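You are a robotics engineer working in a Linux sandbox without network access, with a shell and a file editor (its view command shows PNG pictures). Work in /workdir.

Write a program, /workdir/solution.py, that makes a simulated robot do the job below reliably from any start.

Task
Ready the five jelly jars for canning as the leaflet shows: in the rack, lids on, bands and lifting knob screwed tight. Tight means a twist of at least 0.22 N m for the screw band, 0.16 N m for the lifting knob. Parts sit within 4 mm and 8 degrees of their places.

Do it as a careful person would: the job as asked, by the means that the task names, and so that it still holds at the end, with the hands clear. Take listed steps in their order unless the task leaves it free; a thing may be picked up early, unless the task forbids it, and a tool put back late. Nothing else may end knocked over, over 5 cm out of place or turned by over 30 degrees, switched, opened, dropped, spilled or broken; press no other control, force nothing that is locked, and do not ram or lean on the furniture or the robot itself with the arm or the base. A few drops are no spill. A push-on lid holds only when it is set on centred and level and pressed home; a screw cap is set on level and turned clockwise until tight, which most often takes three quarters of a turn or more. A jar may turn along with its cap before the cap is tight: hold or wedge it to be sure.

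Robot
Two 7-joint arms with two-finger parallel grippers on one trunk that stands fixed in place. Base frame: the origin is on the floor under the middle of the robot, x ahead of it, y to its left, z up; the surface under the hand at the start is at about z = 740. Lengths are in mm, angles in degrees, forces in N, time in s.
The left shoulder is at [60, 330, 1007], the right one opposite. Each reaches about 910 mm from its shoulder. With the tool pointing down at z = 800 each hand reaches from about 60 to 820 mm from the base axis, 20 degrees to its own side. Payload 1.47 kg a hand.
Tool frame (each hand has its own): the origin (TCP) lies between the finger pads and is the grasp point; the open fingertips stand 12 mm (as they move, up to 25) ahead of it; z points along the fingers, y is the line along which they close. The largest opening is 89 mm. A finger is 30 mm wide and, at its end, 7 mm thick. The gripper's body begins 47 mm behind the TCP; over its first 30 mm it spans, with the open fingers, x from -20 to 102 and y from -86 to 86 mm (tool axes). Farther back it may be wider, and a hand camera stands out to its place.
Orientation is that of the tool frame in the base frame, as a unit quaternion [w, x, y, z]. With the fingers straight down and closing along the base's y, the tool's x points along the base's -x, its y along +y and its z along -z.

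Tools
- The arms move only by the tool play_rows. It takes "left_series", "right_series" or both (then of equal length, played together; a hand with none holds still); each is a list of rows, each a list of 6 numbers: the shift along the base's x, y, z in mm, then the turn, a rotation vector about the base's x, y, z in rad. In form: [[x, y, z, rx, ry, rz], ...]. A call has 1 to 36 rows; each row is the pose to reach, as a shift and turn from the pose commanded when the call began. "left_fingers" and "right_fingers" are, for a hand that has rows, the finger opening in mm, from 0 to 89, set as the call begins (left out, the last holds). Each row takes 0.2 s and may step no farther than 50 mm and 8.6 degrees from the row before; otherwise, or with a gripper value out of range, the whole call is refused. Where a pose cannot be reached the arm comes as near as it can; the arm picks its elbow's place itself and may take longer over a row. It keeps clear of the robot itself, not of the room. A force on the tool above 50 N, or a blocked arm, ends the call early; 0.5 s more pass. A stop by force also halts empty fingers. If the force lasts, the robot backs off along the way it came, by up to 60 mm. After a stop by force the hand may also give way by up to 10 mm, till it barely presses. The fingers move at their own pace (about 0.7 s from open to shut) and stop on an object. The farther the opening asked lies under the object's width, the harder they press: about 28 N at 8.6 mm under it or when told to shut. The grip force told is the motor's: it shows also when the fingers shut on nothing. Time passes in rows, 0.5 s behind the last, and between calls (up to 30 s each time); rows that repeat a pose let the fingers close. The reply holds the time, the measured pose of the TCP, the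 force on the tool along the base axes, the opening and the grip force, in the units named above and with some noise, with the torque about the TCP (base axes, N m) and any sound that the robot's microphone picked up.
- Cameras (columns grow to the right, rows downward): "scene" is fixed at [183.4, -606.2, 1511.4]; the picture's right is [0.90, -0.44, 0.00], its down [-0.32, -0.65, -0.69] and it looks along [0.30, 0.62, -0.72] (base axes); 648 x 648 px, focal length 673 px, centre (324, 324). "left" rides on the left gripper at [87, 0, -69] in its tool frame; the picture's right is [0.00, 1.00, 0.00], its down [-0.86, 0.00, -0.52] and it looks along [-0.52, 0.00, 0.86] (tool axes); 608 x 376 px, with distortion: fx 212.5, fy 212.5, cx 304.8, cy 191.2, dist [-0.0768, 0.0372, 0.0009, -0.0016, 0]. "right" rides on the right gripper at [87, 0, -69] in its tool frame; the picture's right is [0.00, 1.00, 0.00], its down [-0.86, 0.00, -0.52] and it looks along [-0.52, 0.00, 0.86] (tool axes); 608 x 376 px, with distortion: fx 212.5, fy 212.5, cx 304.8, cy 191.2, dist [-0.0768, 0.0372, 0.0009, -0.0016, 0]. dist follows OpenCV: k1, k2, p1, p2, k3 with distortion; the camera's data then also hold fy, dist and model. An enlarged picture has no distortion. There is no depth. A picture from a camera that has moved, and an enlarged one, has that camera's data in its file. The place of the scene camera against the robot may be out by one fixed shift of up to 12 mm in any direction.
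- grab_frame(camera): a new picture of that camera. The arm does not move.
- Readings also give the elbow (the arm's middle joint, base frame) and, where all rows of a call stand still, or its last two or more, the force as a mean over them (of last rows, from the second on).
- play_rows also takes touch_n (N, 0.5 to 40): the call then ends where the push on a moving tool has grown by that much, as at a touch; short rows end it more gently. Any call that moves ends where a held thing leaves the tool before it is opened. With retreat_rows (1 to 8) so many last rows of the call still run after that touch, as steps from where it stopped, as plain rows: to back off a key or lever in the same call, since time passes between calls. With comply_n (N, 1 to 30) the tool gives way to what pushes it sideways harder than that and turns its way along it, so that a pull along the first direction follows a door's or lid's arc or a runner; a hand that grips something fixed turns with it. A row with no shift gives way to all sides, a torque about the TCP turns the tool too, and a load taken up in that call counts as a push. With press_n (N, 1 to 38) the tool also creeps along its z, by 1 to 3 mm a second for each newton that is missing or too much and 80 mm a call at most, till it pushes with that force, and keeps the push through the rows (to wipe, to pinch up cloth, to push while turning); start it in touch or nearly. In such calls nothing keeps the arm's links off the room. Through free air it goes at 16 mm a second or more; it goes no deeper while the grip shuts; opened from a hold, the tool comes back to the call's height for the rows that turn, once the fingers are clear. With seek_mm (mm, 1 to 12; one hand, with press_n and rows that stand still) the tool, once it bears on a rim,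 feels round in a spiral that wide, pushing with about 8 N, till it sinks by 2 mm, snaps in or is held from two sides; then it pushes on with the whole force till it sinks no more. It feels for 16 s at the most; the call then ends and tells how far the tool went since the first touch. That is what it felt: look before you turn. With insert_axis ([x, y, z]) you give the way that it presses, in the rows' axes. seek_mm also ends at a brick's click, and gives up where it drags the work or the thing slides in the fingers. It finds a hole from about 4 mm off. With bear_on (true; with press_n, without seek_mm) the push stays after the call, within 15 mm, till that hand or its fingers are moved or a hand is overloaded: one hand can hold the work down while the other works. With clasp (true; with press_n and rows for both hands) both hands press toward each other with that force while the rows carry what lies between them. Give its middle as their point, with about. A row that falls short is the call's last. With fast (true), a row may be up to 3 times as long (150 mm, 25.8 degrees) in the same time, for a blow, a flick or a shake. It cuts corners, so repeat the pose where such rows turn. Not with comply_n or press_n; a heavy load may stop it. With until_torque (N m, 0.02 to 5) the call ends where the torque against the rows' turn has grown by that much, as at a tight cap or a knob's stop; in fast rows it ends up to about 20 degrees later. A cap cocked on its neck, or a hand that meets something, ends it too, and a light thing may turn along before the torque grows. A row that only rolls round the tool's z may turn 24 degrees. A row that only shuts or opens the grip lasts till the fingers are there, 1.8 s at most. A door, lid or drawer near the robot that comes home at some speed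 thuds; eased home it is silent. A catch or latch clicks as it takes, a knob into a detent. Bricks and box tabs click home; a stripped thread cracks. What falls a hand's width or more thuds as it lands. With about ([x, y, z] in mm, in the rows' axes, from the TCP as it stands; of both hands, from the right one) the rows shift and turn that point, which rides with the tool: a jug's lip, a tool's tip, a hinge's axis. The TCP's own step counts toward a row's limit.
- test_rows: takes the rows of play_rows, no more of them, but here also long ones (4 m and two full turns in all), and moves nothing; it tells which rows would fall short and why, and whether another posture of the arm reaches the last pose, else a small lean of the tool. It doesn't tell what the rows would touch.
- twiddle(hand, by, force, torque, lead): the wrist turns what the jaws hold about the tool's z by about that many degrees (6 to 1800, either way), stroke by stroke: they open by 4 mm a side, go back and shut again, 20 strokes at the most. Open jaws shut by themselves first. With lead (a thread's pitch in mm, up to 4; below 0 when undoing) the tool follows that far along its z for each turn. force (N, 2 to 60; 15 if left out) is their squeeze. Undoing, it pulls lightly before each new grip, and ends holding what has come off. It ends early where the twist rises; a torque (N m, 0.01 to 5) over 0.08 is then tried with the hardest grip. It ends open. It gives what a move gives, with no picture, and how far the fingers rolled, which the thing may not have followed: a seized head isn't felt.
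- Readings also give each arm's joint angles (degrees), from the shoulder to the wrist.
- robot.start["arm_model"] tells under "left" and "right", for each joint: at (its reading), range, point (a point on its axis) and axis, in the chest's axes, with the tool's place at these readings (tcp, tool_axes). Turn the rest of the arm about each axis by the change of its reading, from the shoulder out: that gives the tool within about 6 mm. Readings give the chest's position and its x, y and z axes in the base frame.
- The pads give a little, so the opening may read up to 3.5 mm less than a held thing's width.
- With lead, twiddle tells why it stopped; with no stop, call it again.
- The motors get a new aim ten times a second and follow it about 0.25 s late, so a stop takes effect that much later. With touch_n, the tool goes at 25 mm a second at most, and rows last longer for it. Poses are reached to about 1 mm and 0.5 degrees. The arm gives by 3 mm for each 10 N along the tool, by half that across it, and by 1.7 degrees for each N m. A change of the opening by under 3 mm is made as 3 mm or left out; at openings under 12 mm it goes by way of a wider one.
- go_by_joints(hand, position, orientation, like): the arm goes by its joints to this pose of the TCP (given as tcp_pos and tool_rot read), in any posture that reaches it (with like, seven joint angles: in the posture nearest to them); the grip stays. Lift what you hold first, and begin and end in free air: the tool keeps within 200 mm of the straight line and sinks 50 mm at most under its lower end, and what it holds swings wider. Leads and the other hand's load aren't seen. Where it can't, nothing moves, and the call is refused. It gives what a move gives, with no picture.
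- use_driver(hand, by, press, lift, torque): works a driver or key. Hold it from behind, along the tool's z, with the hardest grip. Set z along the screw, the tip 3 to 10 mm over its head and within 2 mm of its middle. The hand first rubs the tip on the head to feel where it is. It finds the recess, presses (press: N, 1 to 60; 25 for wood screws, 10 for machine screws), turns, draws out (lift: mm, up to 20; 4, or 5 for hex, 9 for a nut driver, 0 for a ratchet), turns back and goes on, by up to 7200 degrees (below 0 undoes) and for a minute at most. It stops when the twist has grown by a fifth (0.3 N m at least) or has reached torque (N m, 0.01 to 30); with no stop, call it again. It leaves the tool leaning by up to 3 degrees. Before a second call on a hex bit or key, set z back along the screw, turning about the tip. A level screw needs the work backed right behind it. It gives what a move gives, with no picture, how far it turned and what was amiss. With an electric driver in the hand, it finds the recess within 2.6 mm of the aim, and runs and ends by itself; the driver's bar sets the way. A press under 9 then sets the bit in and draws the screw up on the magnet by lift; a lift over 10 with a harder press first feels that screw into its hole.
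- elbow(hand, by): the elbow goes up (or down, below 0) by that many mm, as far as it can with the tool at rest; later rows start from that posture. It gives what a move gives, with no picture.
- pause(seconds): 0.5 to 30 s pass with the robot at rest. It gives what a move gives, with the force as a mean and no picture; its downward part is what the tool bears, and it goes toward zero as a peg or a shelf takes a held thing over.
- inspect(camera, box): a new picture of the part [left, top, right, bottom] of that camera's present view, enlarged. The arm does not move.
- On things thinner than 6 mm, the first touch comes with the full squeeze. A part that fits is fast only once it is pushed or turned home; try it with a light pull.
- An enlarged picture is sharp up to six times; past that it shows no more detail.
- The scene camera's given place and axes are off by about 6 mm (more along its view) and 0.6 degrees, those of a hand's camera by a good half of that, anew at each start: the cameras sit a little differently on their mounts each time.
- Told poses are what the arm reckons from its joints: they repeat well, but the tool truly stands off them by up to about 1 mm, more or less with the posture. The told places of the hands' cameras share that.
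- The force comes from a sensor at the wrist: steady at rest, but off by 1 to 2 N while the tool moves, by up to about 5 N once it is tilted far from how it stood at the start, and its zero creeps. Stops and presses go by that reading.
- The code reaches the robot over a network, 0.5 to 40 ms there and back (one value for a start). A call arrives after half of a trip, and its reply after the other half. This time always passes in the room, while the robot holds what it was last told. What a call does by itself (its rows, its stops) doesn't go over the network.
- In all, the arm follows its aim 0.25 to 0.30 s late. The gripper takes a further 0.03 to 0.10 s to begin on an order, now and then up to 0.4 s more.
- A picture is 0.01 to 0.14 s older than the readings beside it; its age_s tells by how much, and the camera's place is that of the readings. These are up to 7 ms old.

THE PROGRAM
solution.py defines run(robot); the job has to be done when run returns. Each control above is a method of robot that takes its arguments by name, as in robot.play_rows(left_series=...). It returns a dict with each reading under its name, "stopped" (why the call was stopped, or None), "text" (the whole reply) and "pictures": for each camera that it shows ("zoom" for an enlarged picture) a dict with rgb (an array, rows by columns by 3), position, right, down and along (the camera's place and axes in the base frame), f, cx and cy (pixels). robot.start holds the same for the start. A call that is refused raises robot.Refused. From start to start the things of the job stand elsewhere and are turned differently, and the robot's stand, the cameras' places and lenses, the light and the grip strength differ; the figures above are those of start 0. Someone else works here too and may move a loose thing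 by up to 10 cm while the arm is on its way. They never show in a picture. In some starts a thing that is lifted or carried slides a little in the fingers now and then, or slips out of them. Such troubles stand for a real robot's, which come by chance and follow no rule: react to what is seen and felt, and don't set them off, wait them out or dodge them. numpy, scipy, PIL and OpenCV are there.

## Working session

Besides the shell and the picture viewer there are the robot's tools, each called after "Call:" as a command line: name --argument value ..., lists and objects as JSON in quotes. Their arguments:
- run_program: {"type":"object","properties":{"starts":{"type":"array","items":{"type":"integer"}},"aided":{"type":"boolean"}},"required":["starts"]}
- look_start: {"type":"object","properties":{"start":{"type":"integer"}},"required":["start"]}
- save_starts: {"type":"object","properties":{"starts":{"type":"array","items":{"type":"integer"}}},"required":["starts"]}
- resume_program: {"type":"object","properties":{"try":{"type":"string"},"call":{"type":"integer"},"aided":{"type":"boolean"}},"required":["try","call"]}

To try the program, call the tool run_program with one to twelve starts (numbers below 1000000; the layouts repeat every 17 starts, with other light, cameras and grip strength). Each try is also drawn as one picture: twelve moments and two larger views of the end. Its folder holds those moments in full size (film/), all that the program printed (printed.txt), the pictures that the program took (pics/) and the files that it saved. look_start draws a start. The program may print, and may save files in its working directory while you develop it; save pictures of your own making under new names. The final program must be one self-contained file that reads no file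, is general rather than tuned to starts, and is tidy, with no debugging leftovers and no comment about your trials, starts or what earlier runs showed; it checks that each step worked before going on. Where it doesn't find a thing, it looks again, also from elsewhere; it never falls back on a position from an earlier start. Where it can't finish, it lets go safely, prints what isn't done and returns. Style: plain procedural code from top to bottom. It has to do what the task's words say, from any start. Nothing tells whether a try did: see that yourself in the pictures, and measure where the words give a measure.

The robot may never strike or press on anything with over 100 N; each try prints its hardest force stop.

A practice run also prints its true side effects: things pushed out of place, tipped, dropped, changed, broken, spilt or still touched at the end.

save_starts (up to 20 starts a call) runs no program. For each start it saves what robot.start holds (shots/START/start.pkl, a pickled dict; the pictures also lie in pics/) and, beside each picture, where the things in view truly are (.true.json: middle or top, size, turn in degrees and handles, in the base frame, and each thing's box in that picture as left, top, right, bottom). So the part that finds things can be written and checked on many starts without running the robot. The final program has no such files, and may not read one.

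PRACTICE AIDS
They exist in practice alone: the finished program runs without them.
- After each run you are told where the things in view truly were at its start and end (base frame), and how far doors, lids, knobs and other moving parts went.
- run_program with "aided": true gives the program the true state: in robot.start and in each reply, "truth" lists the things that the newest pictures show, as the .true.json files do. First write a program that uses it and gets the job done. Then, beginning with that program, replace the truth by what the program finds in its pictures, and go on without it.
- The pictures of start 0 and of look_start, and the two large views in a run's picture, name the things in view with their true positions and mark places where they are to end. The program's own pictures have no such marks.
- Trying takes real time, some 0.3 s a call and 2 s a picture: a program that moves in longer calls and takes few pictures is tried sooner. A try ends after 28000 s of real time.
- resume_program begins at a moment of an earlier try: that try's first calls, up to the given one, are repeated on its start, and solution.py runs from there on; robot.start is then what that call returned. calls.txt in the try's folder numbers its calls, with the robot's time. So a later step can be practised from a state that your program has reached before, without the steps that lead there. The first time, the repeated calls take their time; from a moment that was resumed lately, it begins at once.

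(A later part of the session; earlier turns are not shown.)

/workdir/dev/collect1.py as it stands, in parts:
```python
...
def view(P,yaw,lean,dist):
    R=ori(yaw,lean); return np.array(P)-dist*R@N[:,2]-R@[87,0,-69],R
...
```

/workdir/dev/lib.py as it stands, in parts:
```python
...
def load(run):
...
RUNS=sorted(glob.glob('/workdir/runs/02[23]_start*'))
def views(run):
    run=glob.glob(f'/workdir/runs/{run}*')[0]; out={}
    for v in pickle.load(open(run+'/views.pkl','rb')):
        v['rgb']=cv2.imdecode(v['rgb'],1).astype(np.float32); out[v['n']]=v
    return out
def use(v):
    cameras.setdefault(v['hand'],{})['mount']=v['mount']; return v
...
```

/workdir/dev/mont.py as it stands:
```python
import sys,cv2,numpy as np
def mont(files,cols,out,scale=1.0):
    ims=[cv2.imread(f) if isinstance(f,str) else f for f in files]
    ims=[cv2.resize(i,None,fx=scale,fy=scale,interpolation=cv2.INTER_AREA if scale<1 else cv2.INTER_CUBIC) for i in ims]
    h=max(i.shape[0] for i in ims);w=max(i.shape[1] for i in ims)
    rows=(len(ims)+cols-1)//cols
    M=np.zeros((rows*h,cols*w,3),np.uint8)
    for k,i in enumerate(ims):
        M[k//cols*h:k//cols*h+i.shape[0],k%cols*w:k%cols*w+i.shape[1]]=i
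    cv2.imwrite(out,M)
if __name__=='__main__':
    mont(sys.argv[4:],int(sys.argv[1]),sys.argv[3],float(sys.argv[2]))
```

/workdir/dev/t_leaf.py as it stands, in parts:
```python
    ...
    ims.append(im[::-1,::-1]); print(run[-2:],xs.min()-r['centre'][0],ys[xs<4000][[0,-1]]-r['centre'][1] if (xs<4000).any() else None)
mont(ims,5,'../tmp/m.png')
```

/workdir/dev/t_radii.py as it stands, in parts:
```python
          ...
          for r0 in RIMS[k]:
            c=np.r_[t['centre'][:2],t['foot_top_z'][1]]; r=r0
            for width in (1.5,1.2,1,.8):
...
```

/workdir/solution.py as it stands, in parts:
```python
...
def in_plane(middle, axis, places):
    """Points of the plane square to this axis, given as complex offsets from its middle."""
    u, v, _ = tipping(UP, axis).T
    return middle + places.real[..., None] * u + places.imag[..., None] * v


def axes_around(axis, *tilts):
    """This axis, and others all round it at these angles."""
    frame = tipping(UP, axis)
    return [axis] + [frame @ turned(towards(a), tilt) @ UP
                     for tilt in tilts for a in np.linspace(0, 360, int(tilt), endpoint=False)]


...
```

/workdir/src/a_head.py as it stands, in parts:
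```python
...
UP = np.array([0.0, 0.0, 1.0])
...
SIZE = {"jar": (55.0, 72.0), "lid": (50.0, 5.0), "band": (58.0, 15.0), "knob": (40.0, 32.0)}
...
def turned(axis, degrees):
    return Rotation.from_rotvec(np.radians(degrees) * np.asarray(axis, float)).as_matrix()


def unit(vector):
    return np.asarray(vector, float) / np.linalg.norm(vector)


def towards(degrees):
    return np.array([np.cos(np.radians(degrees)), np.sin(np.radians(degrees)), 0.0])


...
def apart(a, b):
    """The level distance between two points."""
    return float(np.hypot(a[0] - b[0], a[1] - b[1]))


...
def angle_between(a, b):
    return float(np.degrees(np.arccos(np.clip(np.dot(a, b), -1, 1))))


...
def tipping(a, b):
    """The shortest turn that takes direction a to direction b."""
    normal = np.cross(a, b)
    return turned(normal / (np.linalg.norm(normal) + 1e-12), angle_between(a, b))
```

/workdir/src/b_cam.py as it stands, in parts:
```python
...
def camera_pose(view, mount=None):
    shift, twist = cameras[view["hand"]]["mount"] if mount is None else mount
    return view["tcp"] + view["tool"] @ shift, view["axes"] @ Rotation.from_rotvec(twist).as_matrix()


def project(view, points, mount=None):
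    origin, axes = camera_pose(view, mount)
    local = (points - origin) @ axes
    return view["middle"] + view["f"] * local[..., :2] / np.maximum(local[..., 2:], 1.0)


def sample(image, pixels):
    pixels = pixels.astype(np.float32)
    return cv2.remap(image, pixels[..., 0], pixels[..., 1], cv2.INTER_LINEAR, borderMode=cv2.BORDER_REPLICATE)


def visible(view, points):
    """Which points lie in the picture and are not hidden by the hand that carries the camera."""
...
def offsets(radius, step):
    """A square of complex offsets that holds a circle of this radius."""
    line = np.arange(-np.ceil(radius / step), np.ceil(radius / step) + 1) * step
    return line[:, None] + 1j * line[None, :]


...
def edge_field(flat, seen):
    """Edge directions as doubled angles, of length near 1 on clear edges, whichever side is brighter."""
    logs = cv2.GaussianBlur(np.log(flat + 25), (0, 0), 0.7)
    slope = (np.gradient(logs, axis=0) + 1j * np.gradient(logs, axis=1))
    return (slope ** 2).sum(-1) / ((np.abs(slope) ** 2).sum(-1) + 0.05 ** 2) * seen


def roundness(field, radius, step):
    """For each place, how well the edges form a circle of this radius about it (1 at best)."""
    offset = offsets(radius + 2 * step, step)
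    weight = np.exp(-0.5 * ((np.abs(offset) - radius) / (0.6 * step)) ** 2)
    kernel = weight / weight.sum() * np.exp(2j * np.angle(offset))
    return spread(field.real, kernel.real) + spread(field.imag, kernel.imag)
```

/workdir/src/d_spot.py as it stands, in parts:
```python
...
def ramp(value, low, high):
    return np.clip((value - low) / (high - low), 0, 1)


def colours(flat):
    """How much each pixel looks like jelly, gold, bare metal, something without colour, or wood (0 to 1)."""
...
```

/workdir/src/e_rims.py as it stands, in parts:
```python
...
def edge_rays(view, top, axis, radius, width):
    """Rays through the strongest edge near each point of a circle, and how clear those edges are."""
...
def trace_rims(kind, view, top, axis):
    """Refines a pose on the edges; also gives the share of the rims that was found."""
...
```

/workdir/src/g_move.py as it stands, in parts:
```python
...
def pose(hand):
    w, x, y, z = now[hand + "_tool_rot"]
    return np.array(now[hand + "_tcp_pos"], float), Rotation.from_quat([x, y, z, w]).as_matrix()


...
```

View /workdir/tmp/m.png

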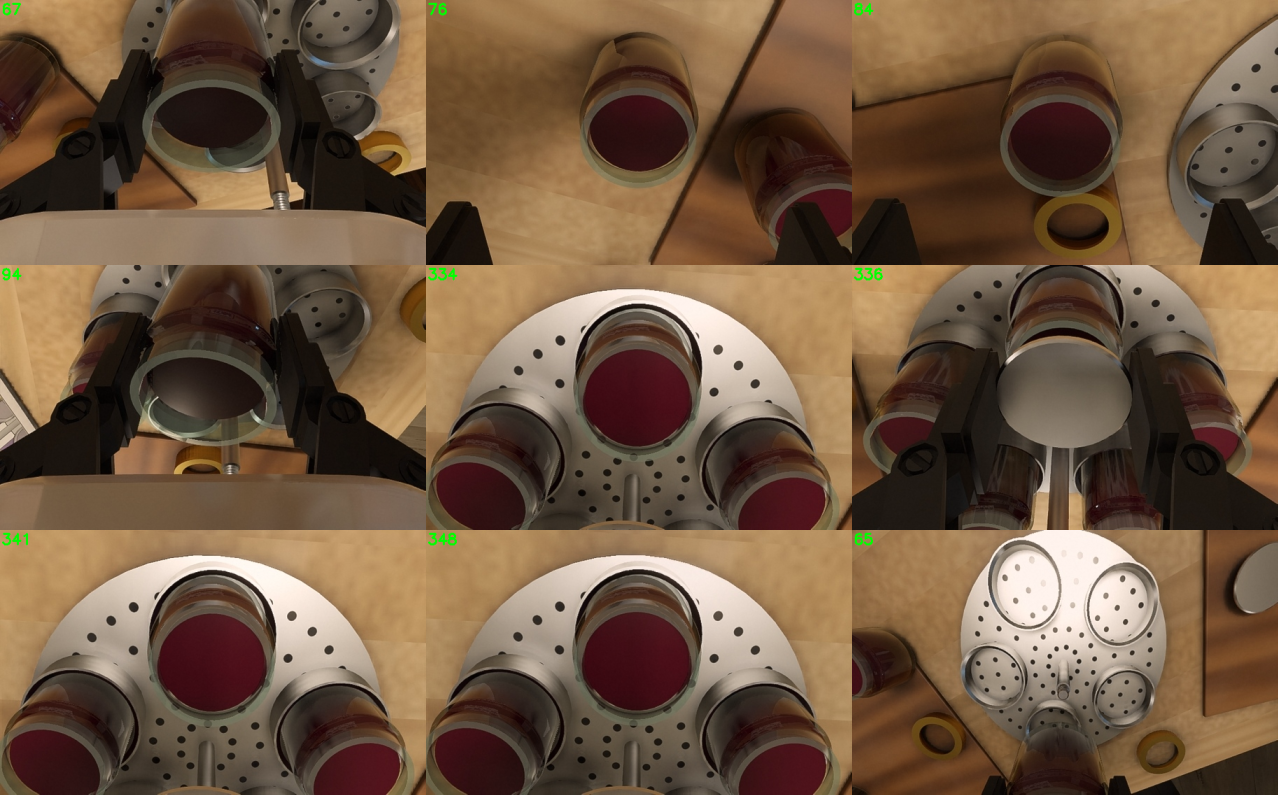

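```bash
cd /workdir; cut -c1-230 runs/024_start7/printed.txt | grep -v "^ *$" | tail -n +12 | head -130; echo ======; cut -c1-230 runs/024_start8/printed.txt | grep -v "^ *$" | tail -45
```

```text
[57|43]    rack r 65 [689.7  52.3 746.   -2.6] (array([-6.3,  5.3]), -93.0)
[57|43] mount [ 85.5  -1.6 -72.9] [-0.4 -0.3 -0.1] [695.7  47.4 746.4  -2.6] 0.22
[57|43] stock jar [[678, 246], [694, 318], [780, 260], [534, 130], [702, 408]]
[57|43] stock lid [[702, -232], [790, -236], [698, -320], [792, -146], [704, -144]]
[57|43] stock band [[616, 336], [628, -118], [578, -328], [614, -230], [802, 444]]
[57|43] stock knob [[626, 470]]
[57|43] == state scene
[87|56]    jar l q1.00 [693.4 318.3 819.2] d[-0.6  0.3 10.2] tilt 0.1 err [0.4 0.3 0.2] t0
[87|56] pick jar left 0
[89|58]    jar l q1.00 [693.3 318.3 819.2] d[-0.1  0.   0. ] tilt 0.1 err [0.4 0.3 0.2] t0
[93|60]    feel False [ 0.3 -0.1 -0.7] [0.3, -0.2, 0.3]
[95|62]    gap 54.8 [ 0 40  1 83 -1 57 45]
[95|62] put 2
[99|64]    rack l 73 [695.8  47.  746.   -2.8] (array([-0.2, -0. ]), -93.0)
[101|66]    jar l q0.99 [639.4  92.6 857.4] d[ 0.2 -0.  -0.2] tilt 0.2 err [ 0.4 -0.6  0.4] t0
[101|66]    held moved [ 0.2 -0.   0.2] 0.2
[106|69]    feel True [0.4 0.3 5.3] [0.1, 0.0, -1.1]
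[110|73]    jar l q0.98 [639.3  92.8 818.4] d[0.4 0.  0.4] tilt 0.0 err [ 0.3 -0.3  0.4] t0
[112|75]    jar l q0.99 [677.9 244.2 819.1] d[-0.1 -1.8 10.1] tilt 0.1 err [-0.1  0.2  0.1] t0
[112|75] pick jar left 0
[114|77]    jar l q0.99 [677.8 244.4 819.1] d[-0.1  0.2  0.1] tilt 0.1 err [-0.2  0.4  0.1] t0
[118|79]    feel False [0.1 0.1 0.4] [0.0, 0.1, 0.5]
[121|81]    gap 54.0 [ 0 38 11 86 -8 56  4]
[121|81] put 3
[125|83]    rack l 65 [695.5  46.9 746.   -2.8] (array([-0.5, -0.1]), -93.0)
[127|85]    jar l q0.95 NOT FOUND near [635.1   7.7 858.2]
[127|85]    held moved [0. 0. 0.] 0.0
[133|88]    feel True [0.4 0.3 5. ] [0.3, -0.1, -1.4]
[137|92]    jar l q0.94 [634.9   6.7 817.9] d[ 0.4 -0.2 -0.1] tilt 0.1 err [-0.1 -0.2 -0.1] t0
[141|94]    jar l q0.72 [777.1 259.9 809.9] d[-2.9 -0.1  0.9] tilt 6.8 err [ 3.3 -0.6 -8.9] t0
[141|94] pick jar left 8
[143|96]    jar l q0.63 [776.9 259.8 810.1] d[-0.2 -0.   0.2] tilt 6.5 err [ 2.9 -0.5 -8.7] t0
[147|98]    feel False [ 0.1 -0.4  0.1] [0.1, 0.0, 0.6]
[149|100]    gap 54.4 [ 0 48  7 74 -8 42  4]
[149|100] put 1
[152|102]    rack l 62 [695.8  47.2 746.   -2.8] (array([-0.2,  0.2]), -93.0)
[155|104]    jar l q0.48 NOT FOUND near [721.5 115.  857.5]
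[155|104]    held moved [0. 0. 0.] 0.0
[160|107]    feel True [ 1.2  1.  12.7] [1.5, 0.7, -1.1]
[162|109]    rack l 64 [695.6  47.3 746.   -2.8] (array([-0.4,  0.3]), -93.0)
[164|111]    jar l q0.47 NOT FOUND near [721.3 116.3 857.6]
[164|111]    held moved [0. 0. 0.] 0.0
[169|114]    feel True [ 1.1  1.2 13.3] [2.0, 0.7, -0.8]
[172|116]    rack l 64 [695.2  47.1 746.   -2.8] (array([-0.8,  0.1]), -93.0)
[174|118]    jar l q0.98 [723.5 116.6 860.3] d[2.3 1.  2.6] tilt 6.6 err [-0.2 -0.2 -0.4] t7
[174|118]    held moved [ 2.9  0.2 -2.2] 6.5
[180|121]    feel True [ 0.6 -0.2  5.1] [0.2, -0.1, -1.5]
[184|125]    jar l q0.51 NOT FOUND near [721.1 115.4 818. ]
Trying again: the jar does not sit well.
[199|146] stock jar [[534, 130], [702, 408]]
[214|166] stock jar [[534, 130], [702, 408]]
[231|186] stock jar [[534, 130], [702, 408]]
[237|189]    jar l q0.63 [699.9 405.8 811.2] d[-2.1 -2.2  2.2] tilt 7.6 err [ 3.6  0.4 -7.5] t0
[250|209] stock jar [[534, 130], [699, 405]]
[267|229] stock jar [[534, 130], [699, 405]]
[284|249] stock jar [[534, 130], [699, 405]]
[288|250] pick jar left 8
[291|252]    jar l q0.66 [699.2 406.5 810.1] d[-0.7  0.7 -1.1] tilt 6.4 err [ 2.1 -0.6 -8.7] t0
[295|254]    feel False [0.3 0.4 0.4] [0.1, 0.1, 0.1]
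[297|256]    gap 55.2 [ -4  33  -3 100   8  30 -21]
[297|256] put 1
[301|258]    rack l 52 [695.7  47.  746.   -2.7] (array([-0.3, -0. ]), -93.0)
Trying again: the left hand fell short.
Traceback (most recent call last):
  File "solution.py", line 956, in fill
    put(robot, hand, cup, lean)
    ~~~^^^^^^^^^^^^^^^^^^^^^^^^
  File "solution.py", line 1005, in outer
    r = inner(*a, **k)
  File "solution.py", line 908, in put
    travel(robot, hand, *carrying(place + (gap + 12) * UP, rotation))
    ~~~~~~^^^^^^^^^^^^^^^^^^^^^^^^^^^^^^^^^^^^^^^^^^^^^^^^^^^^^^^^^^^
  File "solution.py", line 513, in travel
    move(robot, hand, *stops, (position, rotation), fingers=fingers)
    ~~~~^^^^^^^^^^^^^^^^^^^^^^^^^^^^^^^^^^^^^^^^^^^^^^^^^^^^^^^^^^^^
  File "solution.py", line 488, in move
    raise Trouble(f"the {hand} hand fell short")
<run_path>.Trouble: the left hand fell short
During handling of the above exception, another exception occurred:
Traceback (most recent call last):
  File "solution.py", line 1046, in run
    try: (globals().get('dev_run') or _run)(robot)
         ~~~~~~~~~~~~~~~~~~~~~~~~~~~~~~~~~~^^^^^^^
  File "solution.py", line 1055, in dev_run
    for kind in LAYERS: fill(robot, kind)
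                        ~~~~^^^^^^^^^^^^^
  File "solution.py", line 1005, in outer
    r = inner(*a, **k)
  File "solution.py", line 959, in fill
    recover(robot)
    ~~~~~~~^^^^^^^
  File "solution.py", line 931, in recover
    travel(robot, hand, position + 12 * UP, rotation)
    ~~~~~~^^^^^^^^^^^^^^^^^^^^^^^^^^^^^^^^^^^^^^^^^^^
  File "solution.py", line 513, in travel
    move(robot, hand, *stops, (position, rotation), fingers=fingers)
    ~~~~^^^^^^^^^^^^^^^^^^^^^^^^^^^^^^^^^^^^^^^^^^^^^^^^^^^^^^^^^^^^
  File "solution.py", line 488, in move
    raise Trouble(f"the {hand} hand fell short")
<run_path>.Trouble: the left hand fell short
Traceback (most recent call last):
  File "solution.py", line 956, in fill
    put(robot, hand, cup, lean)
    ~~~^^^^^^^^^^^^^^^^^^^^^^^^
  File "solution.py", line 1005, in outer
    r = inner(*a, **k)
  File "solution.py", line 908, in put
    travel(robot, hand, *carrying(place + (gap + 12) * UP, rotation))
    ~~~~~~^^^^^^^^^^^^^^^^^^^^^^^^^^^^^^^^^^^^^^^^^^^^^^^^^^^^^^^^^^^
  File "solution.py", line 513, in travel
    move(robot, hand, *stops, (position, rotation), fingers=fingers)
    ~~~~^^^^^^^^^^^^^^^^^^^^^^^^^^^^^^^^^^^^^^^^^^^^^^^^^^^^^^^^^^^^
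  File "solution.py", line 488, in move
    raise Trouble(f"the {hand} hand fell short")
<run_path>.Trouble: the left hand fell short
During handling of the above exception, another exception occurred:
Traceback (most recent call last):
  File "solution.py", line 1046, in run
    try: (globals().get('dev_run') or _run)(robot)
         ~~~~~~~~~~~~~~~~~~~~~~~~~~~~~~~~~~^^^^^^^
  File "solution.py", line 1055, in dev_run
    for kind in LAYERS: fill(robot, kind)
                        ~~~~^^^^^^^^^^^^^
  File "solution.py", line 1005, in outer
    r = inner(*a, **k)
  File "solution.py", line 959, in fill
    recover(robot)
    ~~~~~~~^^^^^^^
  File "solution.py", line 931, in recover
    travel(robot, hand, position + 12 * UP, rotation)
======
[204|144]    jar l q0.95 [683.1 -29.3 818.9] d[-0.  -0.2  0.9] tilt 0.2 err [0.  0.7 0.9] t0
[207|146]    jar l q0.64 [778.2 353.  813.9] d[ 2.2 -1.   4.9] tilt 3.5 err [ 6.8  1.7 -3.1] t14
[207|146] pick jar left 15
[209|148]    jar l q0.72 [777.8 353.  812.7] d[-0.3 -0.  -1.1] tilt 5.1 err [ 5.1 -1.6 -4.1] t14
[213|150]    feel False [-0.4  0.5 -0. ] [-0.1, 0.3, 0.1]
[216|152]    gap 56.4 [-17  51  23  72 -22  48  -4]
[216|152] put 0
[219|154]    rack l 48 [660.4  40.7 746.    0.1] (array([0.4, 0.7]), -90.0)
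[222|156]    jar l q0.97 [736.4  43.1 861.8] d[2.8 2.2 4.1] tilt 12.3 err [-0.3 -0.1  0.6] t12
[222|156]    held moved [ 2.  -3.5 -3.7] 12.2
[228|159]    feel True [ 0.1 -0.4  8.4] [3.4, -0.8, -2.7]
[230|161]    rack l 47 [660.   40.7 746.    0.1] (array([-0. ,  0.7]), -90.0)
[233|163]    jar l q0.97 [733.7  40.7 857.9] d[-0.2  0.1  0. ] tilt 0.3 err [-0.1  0.7  0.9] t0
[233|163]    held moved [-0.2  0.  -0.1] 0.6
[238|166]    feel True [ 1.1 -0.1  6.2] [0.7, 0.1, -1.6]
[242|170]    jar l q0.79 [734.   40.7 809.9] d[ 1.  -0.1 -8.1] tilt 0.4 err [ 0.1  0.9 -8.1] t0
Trying again: the jar does not sit well.
[257|191] stock jar []
[273|211] stock jar []
[290|231] stock jar []
Traceback (most recent call last):
  File "solution.py", line 1046, in run
    try: (globals().get('dev_run') or _run)(robot)
         ~~~~~~~~~~~~~~~~~~~~~~~~~~~~~~~~~~^^^^^^^
  File "solution.py", line 1055, in dev_run
    for kind in LAYERS: fill(robot, kind)
                        ~~~~^^^^^^^^^^^^^
  File "solution.py", line 1005, in outer
    r = inner(*a, **k)
  File "solution.py", line 948, in fill
    raise Trouble(f"no {kind} that can be brought to the rack is found")
<run_path>.Trouble: no jar that can be brought to the rack is found
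Traceback (most recent call last):
  File "solution.py", line 1046, in run
    try: (globals().get('dev_run') or _run)(robot)
         ~~~~~~~~~~~~~~~~~~~~~~~~~~~~~~~~~~^^^^^^^
  File "solution.py", line 1055, in dev_run
    for kind in LAYERS: fill(robot, kind)
                        ~~~~^^^^^^^^^^^^^
  File "solution.py", line 1005, in outer
    r = inner(*a, **k)
  File "solution.py", line 948, in fill
    raise Trouble(f"no {kind} that can be brought to the rack is found")
<run_path>.Trouble: no jar that can be brought to the rack is found
[290|231] END [0, 1, 1, 1, 1]
```

```bash
cd /workdir/dev && cat > t_jelly.py <<'E'
from lib import *
for run in RUNS:
    V,T=load(run)
    for i,v in enumerate(V):
        if v['tag']!='hover': continue
        t=min(T,key=lambda t:apart(t['centre'],v['P'])); k=t['name'].split()[-1]
        if t['tilt']>1 or k!='jar': continue
        top,axis,q=trace_rims('jar',v,np.r_[t['centre'][:2],t['foot_top_z'][1]],UP)
        r,d=21.3,8.; o=camera_pose(v)[0]
        for width in (1.5,1.2,1,.8):
            rays,clear=edge_rays(v,top-d*axis,axis,r,width)
            def f(x):
                c=top-x[1]*axis; H=o+rays*((c-o)@axis/(rays@axis))[:,None]; return (np.linalg.norm(H-c,axis=1)-x[0])*clear
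            s=least_squares(f,[r,d],loss='cauchy',f_scale=.15); r,d=s.x
        print(run[-2:],round(q,2),round(r,2),round(d,2),np.mean(clear*(np.abs(s.fun)<.3*clear)).round(2))
V=views('024_start4'); ims=[]
for n in (326,328,336,391,435,471,492,496,504):
    v=use(V[n]); c=project(v,v['P']); im=cv2.getRectSubPix(v['rgb'],(260,200),tuple(map(float,c))); ims.append(cv2.resize(255*(im[...,::-1]/255).clip(0,1)**.7,None,fx=1.7,fy=1.7,interpolation=cv2.INTER_CUBIC).clip(0,255).astype(np.uint8))
mont(ims,3,'../tmp/m.png')
E
python t_jelly.py
```

```text
18 0.99 21.19 8.74 0.73
24 0.99 21.26 8.9 0.63
25 0.99 21.23 8.91 0.71
17 0.44 21.64 5.89 0.37
19 0.99 21.28 8.89 0.76
19 0.98 21.12 8.85 0.7
20 0.99 21.22 8.87 0.74
22 0.99 21.25 8.82 0.74
23 0.96 21.18 8.67 0.71
26 0.98 21.16 8.9 0.71
27 0.99 21.28 8.83 0.73
29 0.98 21.21 8.72 0.69
29 0.96 21.17 8.76 0.67
30 0.99 21.22 8.82 0.75
30 0.98 21.27 9.06 0.68
33 0.99 21.2 8.74 0.74
```

View /workdir/tmp/m.png

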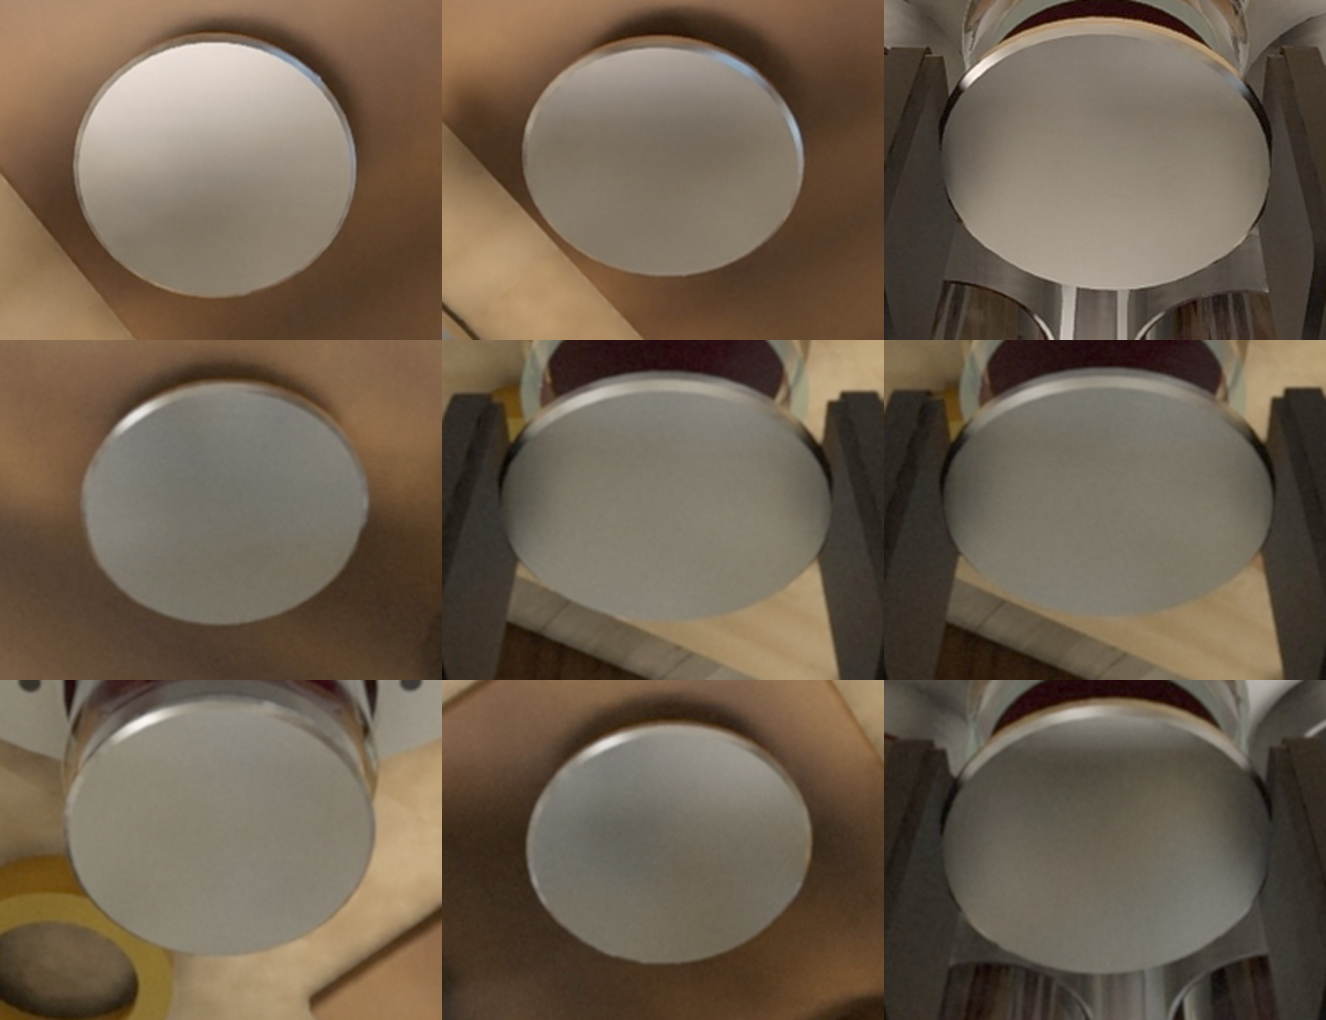

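```bash
cd /workdir && cat > src/e_rims.py <<'E'


# ---------------------------------------------------------------- measuring round parts

# The circles that a part shows, as (radius, depth below its top). A jar's third one is the jelly.
RIMS = {"jar": ((24.55, 0), (21.35, 0), (21.25, 8.8)), "lid": ((24.05, 0),), "band": ((29.0, 0), (20.3, 0))}


def in_plane(middle, axis, places):
    """Points of the plane square to this axis, given as complex offsets from its middle."""
    u, v, _ = tipping(UP, axis).T
    return middle + places.real[..., None] * u + places.imag[..., None] * v


def axes_around(axis, *tilts):
    """This axis, and others all round it at these angles."""
    frame = tipping(UP, axis)
    return [axis] + [frame @ turned(towards(a), tilt) @ UP
                     for tilt in tilts for a in np.linspace(0, 360, int(tilt), endpoint=False)]


def search_rims(kind, view, top, axes, within, rises):
    """The few poses near this one at which the edges in the picture best form the part's circles."""
    pixels_per_mm = view["f"] / np.linalg.norm(top - camera_pose(view)[0])
    soft = cv2.GaussianBlur(view["rgb"], (0, 0), 0.3 * pixels_per_mm)
    square = offsets(within + RIMS[kind][0][0] + 3, 1.0)
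    seen = visible(view, in_plane(top, axes[0], square))
    poses = []
    for axis, rise in itertools.product(axes, rises):
        grid = in_plane(top + rise * axes[0], axis, square)
        fields = {depth: edge_field(sample(soft, project(view, grid - depth * axis)), seen)
                  for depth in {depth for _, depth in RIMS[kind]}}
        score = np.mean([roundness(fields[depth], radius, 1.0) for radius, depth in RIMS[kind]], 0)
        score = score * (np.abs(square) <= within) - 0.003 * angle_between(axis, axes[0])
        poses.append((score.max(), grid[np.unravel_index(score.argmax(), score.shape)], axis))
    return [pose[1:] for pose in sorted(poses, key=lambda pose: -pose[0])[:5]]


def edge_rays(view, middle, axis, radius, width, innermost):
    """Rays through the edge near each point of a circle, and how clear those edges are (0 to 1)."""
    spokes = np.exp(1j * np.radians(np.arange(0, 360, 2.0)))
    across = np.arange(-width - 0.8, width + 0.81, 0.1)
    points = in_plane(middle, axis, spokes[:, None] * (radius + across))
    profile = np.sqrt(sample(view["rgb"], project(view, points)) + 10)
    slope = np.linalg.norm(ndimage.gaussian_filter(profile, (1, 2, 0), (0, 1, 0), mode="nearest"), axis=-1)
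    crests = slope * (slope == ndimage.maximum_filter1d(slope, 5, axis=1)) * (np.abs(across) <= width)
    if innermost:
        best = (crests > np.maximum(0.04, 0.3 * crests.max(1, keepdims=True))).argmax(1)
    else:
        best = (crests * np.exp(-(across / width) ** 2)).argmax(1)
    pick = (np.arange(len(spokes)), best)
    return points[pick] - camera_pose(view)[0], ramp(crests[pick], 0.02, 0.08) * visible(view, points[pick])


def trace_rims(kind, view, top, axis, level):
    """Refines a pose on the edges, if level then only sideways. First gives the share of the circles found."""
    frame, origin = tipping(UP, axis), camera_pose(view)[0]
    q = first = np.r_[top, 0.0, 0.0]
    stiffness = [0.02, 0.02, 5, 200, 200] if level else [0.02, 0.02, 0.02, 0.5, 0.5]

    def circle(q, depth=0.0):
        axis = frame @ unit([q[3], q[4], 1.0])
        return q[:3] - depth * axis, axis

    def misses(q):
        rows = []
        for (radius, depth), (rays, clear) in zip(RIMS[kind], edges):
            middle, axis = circle(q, depth)
            hits = origin + rays * ((middle - origin) @ axis / (rays @ axis))[:, None]
            rows.append((np.linalg.norm(hits - middle, axis=1) - radius) * clear)
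        return np.concatenate(rows)

    def loss(q):
        return np.r_[0.25 * width * np.tanh(misses(q) / (0.25 * width)), stiffness * (q - first)]

    for width in (2.0, 1.5, 1.0, 1.0):
        edges = [edge_rays(view, *circle(q, depth), radius, width, kind == "lid") for radius, depth in RIMS[kind]]
        q = least_squares(loss, q, x_scale=[1, 1, 1, 0.04, 0.04], max_nfev=15).x
    clear = np.concatenate([clear for _, clear in edges])
    return float(np.mean(clear * (np.abs(misses(q)) < 0.3 * clear))), *circle(q)


def measure(kind, view, top, within, axes=None, rises=(0,)):
    """The exact pose of a jar, lid or band near this point, or None if the view shows no such part.

    Without axes to try, it is taken to stand level with its top at this height.
    """
    guesses = search_rims(kind, view, top, axes or [UP], within, rises)
    share, top, axis = max((trace_rims(kind, view, *guess, not axes) for guess in guesses), key=lambda fit: fit[0])
    face = sample(view["rgb"], project(view, in_plane(top - 4 * axis, axis, offsets(10, 1.0))))
    jelly_shows = colours(face)["jelly"].mean() > 0.25
    return (top, axis) if share > 0.5 and not (kind == "lid" and jelly_shows) else None
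E
cd dev; cat > t_meas.py <<'E'
from lib import *
import lib
np.set_printoptions(precision=1,suppress=True,linewidth=200)
SH=[]; _t=lib.trace_rims
def tr(*a): r=_t(*a); SH.append(r[0]); return r
lib.trace_rims=tr
cases=[]; rng=np.random.default_rng(0)
for run in sys.argv[2:]:
    for n,v in views(run).items():
        if v['P'] is None or not v['truth'] or v['P'][2]<750: continue
        c=[(np.linalg.norm(np.array(t['centre'])+[0,0,SIZE[k][1]/2]-v['P']),k,t) for t in v['truth'] for k in [t['name'].split()[-1]] if k in sys.argv[1]]
        if not c: continue
        d,k,t=min(c,key=lambda x:x[0])
        if d>14: continue
        rack=[x for x in v['truth'] if 'rack' in x['name']]
        inhand=v['held'].get('kind')==k and apart(v['P'],v['tcp'])<20 and abs(v['P'][2]-v['tcp'][2])<30
        inrack=not inhand and rack and apart(rack[0]['centre'],t['centre'])<85
        if inrack and k=='jar' and any('lid' in x['name'] and apart(x['centre'],t['centre'])<10 for x in v['truth']): continue
        if inrack and k=='lid' and t['centre'][2]>824: continue
        cases.append((k,'hand' if inhand else 'level' if inrack and v['held'] else 'rack' if inrack else 'loose',run[-2:],n,v,t))
res={}
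for k,mode,run,n,v,t in cases:
    use(v); SH.clear(); t0=time.time(); g=np.array(t['centre'])+[0,0,SIZE[k][1]/2]
    if mode=='level': r=lib.measure(k,v,g+np.r_[rng.uniform(-3,3,2),0],8)
    elif mode=='rack': r=lib.measure(k,v,g+np.r_[rng.uniform(-3,3,2),0],8,axes_around(UP,7),(-3,0,3))
    else: r=lib.measure(k,v,g+rng.uniform(-4,4,3),15,axes_around(UP,7,13),(-4,0,4))
    e=None if r is None else np.r_[r[0]-r[1]*SIZE[k][1]/2-t['centre'],angle_between(r[1],UP)-t['tilt']]
    res.setdefault((k,mode),[]).append((max(SH),e,run,n,time.time()-t0))
for key,R in sorted(res.items()):
    E=np.array([r[1] for r in R if r[1] is not None]); print(key,len(R),'q min/med',round(min(r[0] for r in R),2),round(np.median([r[0] for r in R]),2),'mean',E.mean(0),'sd',E.std(0),'t',round(np.mean([r[4] for r in R]),2))
    for q,e,run,n,_ in R:
        if e is None or np.abs(e[:3]).max()>2.2 or abs(e[3])>3: print('     ',run,n,round(q,2),e)
E
python t_meas.py jar,lid,band 024_start4 024_start7 024_start8
```

```text
('jar', 'hand') 31 q min/med 0.82 0.89 mean [-0.2  0.6  0.   0. ] sd [0.4 0.6 0.6 0.3] t 0.69
('jar', 'level') 45 q min/med 0.39 0.83 mean [ 0.5  0.  -0.   0.1] sd [0.4 0.6 0.  0. ] t 0.05
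      t4 397 0.42 None
      t4 411 0.45 None
      t4 502 0.39 None
      t4 616 0.41 None
      t4 623 0.42 None
('jar', 'loose') 41 q min/med 0.79 0.9 mean [-0.5  0.4  0.2  0.2] sd [0.6 0.4 0.5 0.1] t 0.66
('jar', 'rack') 13 q min/med 0.87 0.9 mean [-0.1  0.6  0.3  0.1] sd [0.3 0.6 0.6 0.1] t 0.34
('lid', 'hand') 22 q min/med 0.86 0.91 mean [-0.5 -0.9 -1.   0.1] sd [0.9 0.9 0.4 0.3] t 0.32
('lid', 'loose') 30 q min/med 0.77 0.91 mean [ 0.5 -0.5  1.3  0.7] sd [1.5 1.4 2.  0.6] t 0.31
      t4 326 0.91 [-1.3  1.9 -2.3  2.5]
      t4 328 0.86 [ 0.8 -1.1  2.8  0.5]
      t4 364 0.81 [ 2.7 -0.6  2.   2.1]
      t4 425 0.89 [ 3.1 -0.1  4.2  1.1]
      t4 427 0.85 [2.7 0.5 2.7 0.2]
      t4 463 0.93 [ 2.1 -1.2  2.8  0.1]
      t4 496 0.99 [2.4 1.3 3.3 0.4]
      t4 583 0.99 [ 1.7 -2.4  2.9  0. ]
      t4 608 0.83 [ 2.5 -0.4  3.6  1.4]
      t4 610 0.98 [1.  2.2 3.3 0.1]
      t4 644 0.92 [ 2.2 -2.2  4.1  0.7]
      t4 646 0.77 [ 1.4 -2.6  2.7  0.3]
      t4 699 0.9 [ 0.9 -2.3  3.7  1.1]
      t4 702 0.97 [-0.2  3.1  3.   0.2]
      t4 769 0.86 [ 2.  -1.   3.6  1.4]
      t4 771 0.91 [-0.5 -2.9  2.7  0.2]
```

```bash
cd /workdir/dev && cat > t_x.py <<'E'
from lib import *
V=views('024_start4'); ims=[]
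for n in (397,502,616,425,496,702):
    v=use(V[n]); c=project(v,v['P']); im=cv2.getRectSubPix(v['rgb'],(260,220),tuple(map(float,c))); ims.append(cv2.resize(255*(im[...,::-1]/255).clip(0,1)**.7,None,fx=1.7,fy=1.7,interpolation=cv2.INTER_CUBIC).clip(0,255).astype(np.uint8))
mont(ims,3,'../tmp/m.png')
E
python t_x.py
```

```text
(no output)
```

View /workdir/tmp/m.png

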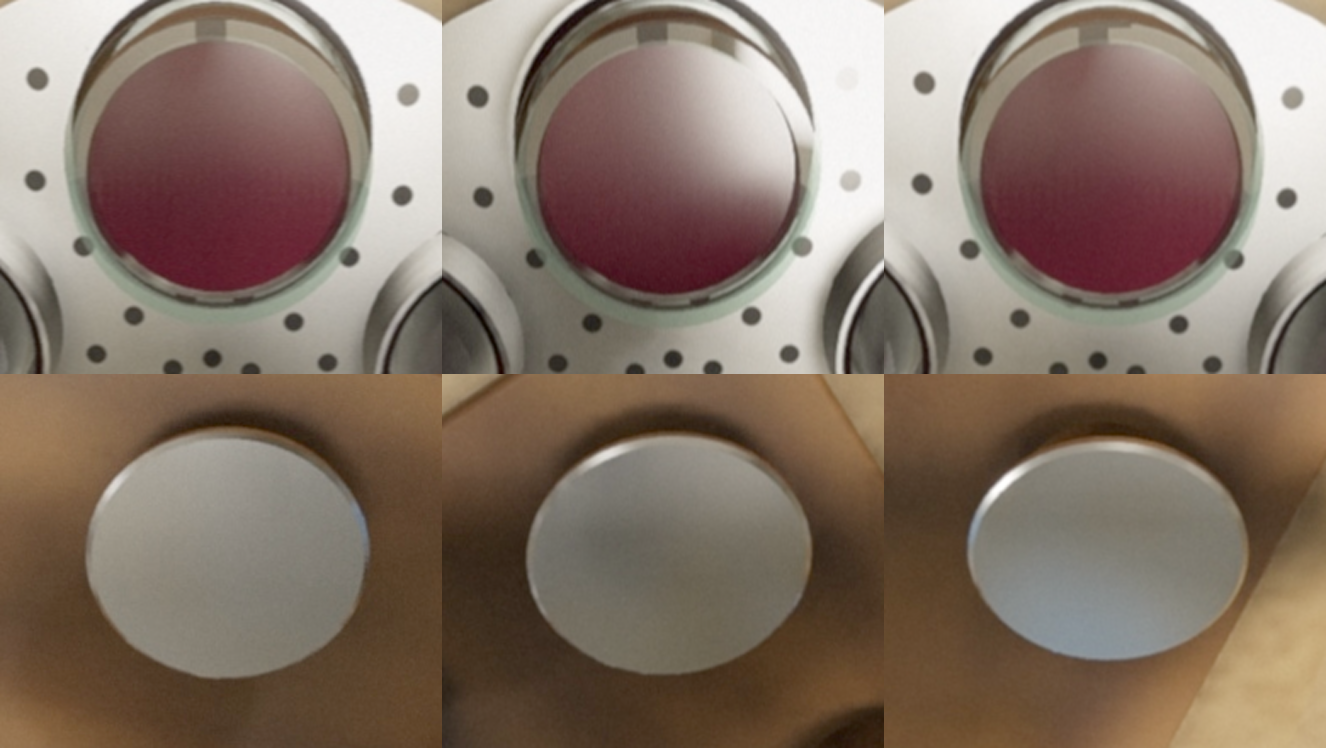

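```bash
cd /workdir && python - <<'E'
p='src/e_rims.py'; s=open(p).read()
s=s.replace('''# The circles that a part shows, as (radius, depth below its top). A jar's third one is the jelly.
RIMS = {"jar": ((24.55, 0), (21.35, 0), (21.25, 8.8)), "lid": ((24.05, 0),), "band": ((29.0, 0), (20.3, 0))}''',
'''# The circles that a part shows, as (radius, depth below its top, weight). A jar's third one is the jelly.
RIMS = {"jar": ((24.55, 0, 0.3), (21.35, 0, 0.2), (21.25, 8.8, 0.5)),
        "lid": ((24.3, 0, 1.0),),
        "band": ((29.0, 0, 0.5), (20.3, 0, 0.5))}''')
s=s.replace("{depth for _, depth in RIMS[kind]}","{depth for _, depth, _ in RIMS[kind]}")
s=s.replace("np.mean([roundness(fields[depth], radius, 1.0) for radius, depth in RIMS[kind]], 0)","sum(weight * roundness(fields[depth], radius, 1.0) for radius, depth, weight in RIMS[kind])")
s=s.replace("for (radius, depth), (rays, clear) in zip","for (radius, depth, _), (rays, clear) in zip")
s=s.replace('kind == "lid") for radius, depth in RIMS[kind]]','kind == "lid") for radius, depth, _ in RIMS[kind]]')
s=s.replace("np.concatenate(rows)\n","np.array(rows)\n").replace("np.tanh(misses(q) /","np.tanh(misses(q).ravel() /")
s=s.replace('''    clear = np.concatenate([clear for _, clear in edges])
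    return float(np.mean(clear * (np.abs(misses(q)) < 0.3 * clear))), *circle(q)''','''    clear = np.array([clear for _, clear in edges])
    found = np.mean(clear * (np.abs(misses(q)) < (0.6 if kind == "lid" else 0.4) * clear), 1)
    return float(found @ [weight for _, _, weight in RIMS[kind]]), *circle(q)''')
open(p,'w').write(s)
E
cd dev; sed -i "s/    if mode=='level': r=/    if mode=='level' or (k=='lid' and mode=='loose' and os.environ.get('LEV')): g[2]=766 if k=='lid' else g[2]; r=/" t_meas.py; LEV=1 python t_meas.py jar,lid,band 024_start4 024_start7 024_start8;  python t_meas.py lid 024_start4
```

```text
('jar', 'hand') 31 q min/med 0.83 0.9 mean [-0.2  0.6  0.   0. ] sd [0.4 0.6 0.6 0.3] t 0.69
('jar', 'level') 45 q min/med 0.38 0.84 mean [ 0.5 -0.  -0.   0.1] sd [0.4 0.6 0.  0. ] t 0.05
      t4 616 0.38 None
('jar', 'loose') 41 q min/med 0.73 0.88 mean [-0.5  0.4  0.2  0.1] sd [0.6 0.4 0.5 0.1] t 0.65
('jar', 'rack') 13 q min/med 0.86 0.9 mean [-0.1  0.6  0.3  0.1] sd [0.3 0.6 0.6 0.1] t 0.37
('lid', 'hand') 22 q min/med 0.87 0.91 mean [-1.  -1.3 -1.9  0.1] sd [1.3 1.2 0.4 0.3] t 0.31
      t4 336 0.9 [-2.3  0.6 -2.6  0.4]
      t4 350 0.91 [-2.5  1.4 -2.5  0.5]
      t4 406 0.92 [-1.2 -0.6 -2.2 -0. ]
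      t4 435 0.88 [-1.6 -2.5 -1.3  0.3]
      t4 442 0.9 [-1.  -1.6 -2.3  0.3]
      t4 485 0.93 [-1.8 -2.  -2.3  0. ]
      t4 504 0.9 [-0.8 -2.7 -2.4 -0.6]
      t4 625 0.93 [-2.3 -0.7 -1.6  0.1]
      t4 742 0.92 [ 1.1 -2.5 -2.  -0.1]
      t4 749 0.91 [ 1.2 -2.4 -1.9  0.1]
      t4 756 0.91 [ 0.9 -2.5 -1.6  0.3]
('lid', 'loose') 30 q min/med 0.54 0.69 mean [ 0.1 -0.3  0.5  0. ] sd [0.5 0.6 0.  0. ] t 0.03
('lid', 'hand') 22 q min/med 0.87 0.91 mean [-1.  -1.3 -1.9  0.1] sd [1.3 1.2 0.4 0.3] t 0.29
      t4 336 0.9 [-2.3  0.6 -2.6  0.3]
      t4 350 0.91 [-2.5  1.4 -2.5  0.5]
      t4 406 0.92 [-1.2 -0.6 -2.3 -0. ]
      t4 435 0.89 [-1.7 -2.5 -1.3  0.3]
      t4 442 0.9 [-1.  -1.5 -2.3  0.3]
      t4 485 0.93 [-1.8 -2.  -2.3  0. ]
      t4 504 0.9 [-0.8 -2.7 -2.4 -0.6]
      t4 541 0.94 [ 1.4 -2.2 -1.7  0.2]
      t4 625 0.91 [-2.2 -0.7 -1.6  0.1]
      t4 742 0.92 [ 1.1 -2.5 -2.  -0.1]
      t4 749 0.92 [ 1.2 -2.4 -1.9  0.1]
      t4 756 0.91 [ 0.9 -2.5 -1.7  0.3]
('lid', 'loose') 30 q min/med 0.88 0.96 mean [-0.4 -0.3 -0.2  0.9] sd [1.4 1.1 2.  0.9] t 0.29
      t4 326 0.97 [-1.8  2.4 -4.2  2.4]
      t4 389 0.95 [-1.9 -0.9 -2.5  0.4]
      t4 461 0.95 [-2.  -0.2 -2.3  0.4]
      t4 494 0.98 [-1.  -1.1 -2.7  0.8]
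      t4 496 0.99 [1.9 0.7 2.2 0.4]
      t4 513 0.98 [-1.7 -1.2 -2.3  0.2]
      t4 554 0.98 [-1.4 -0.3 -2.5  0.3]
      t4 581 0.98 [-2.1 -0.8 -2.7  0.3]
      t4 608 0.92 [-1.9 -0.8 -2.6  0.6]
      t4 644 0.98 [ 1.5 -1.7  2.4  0.8]
      t4 646 0.91 [-1.6  1.6 -2.2  0.4]
      t4 672 0.99 [-2.1 -0.2 -2.6  0.3]
      t4 702 0.97 [-0.1  2.2  1.9  0.2]
      t4 727 0.98 [-2.3 -0.4 -2.4  0.2]
      t4 729 0.93 [-0.1 -2.3  1.8  0.3]
('lid', 'rack') 2 q min/med 0.93 0.95 mean [ 1.6  0.2 -1.2  3.8] sd [1.1 1.1 1.4 4.9] t 0.18
      t4 492 0.97 [2.7 1.3 0.2 8.7]
      t4 511 0.93 [ 0.5 -0.8 -2.5 -1.2]
```

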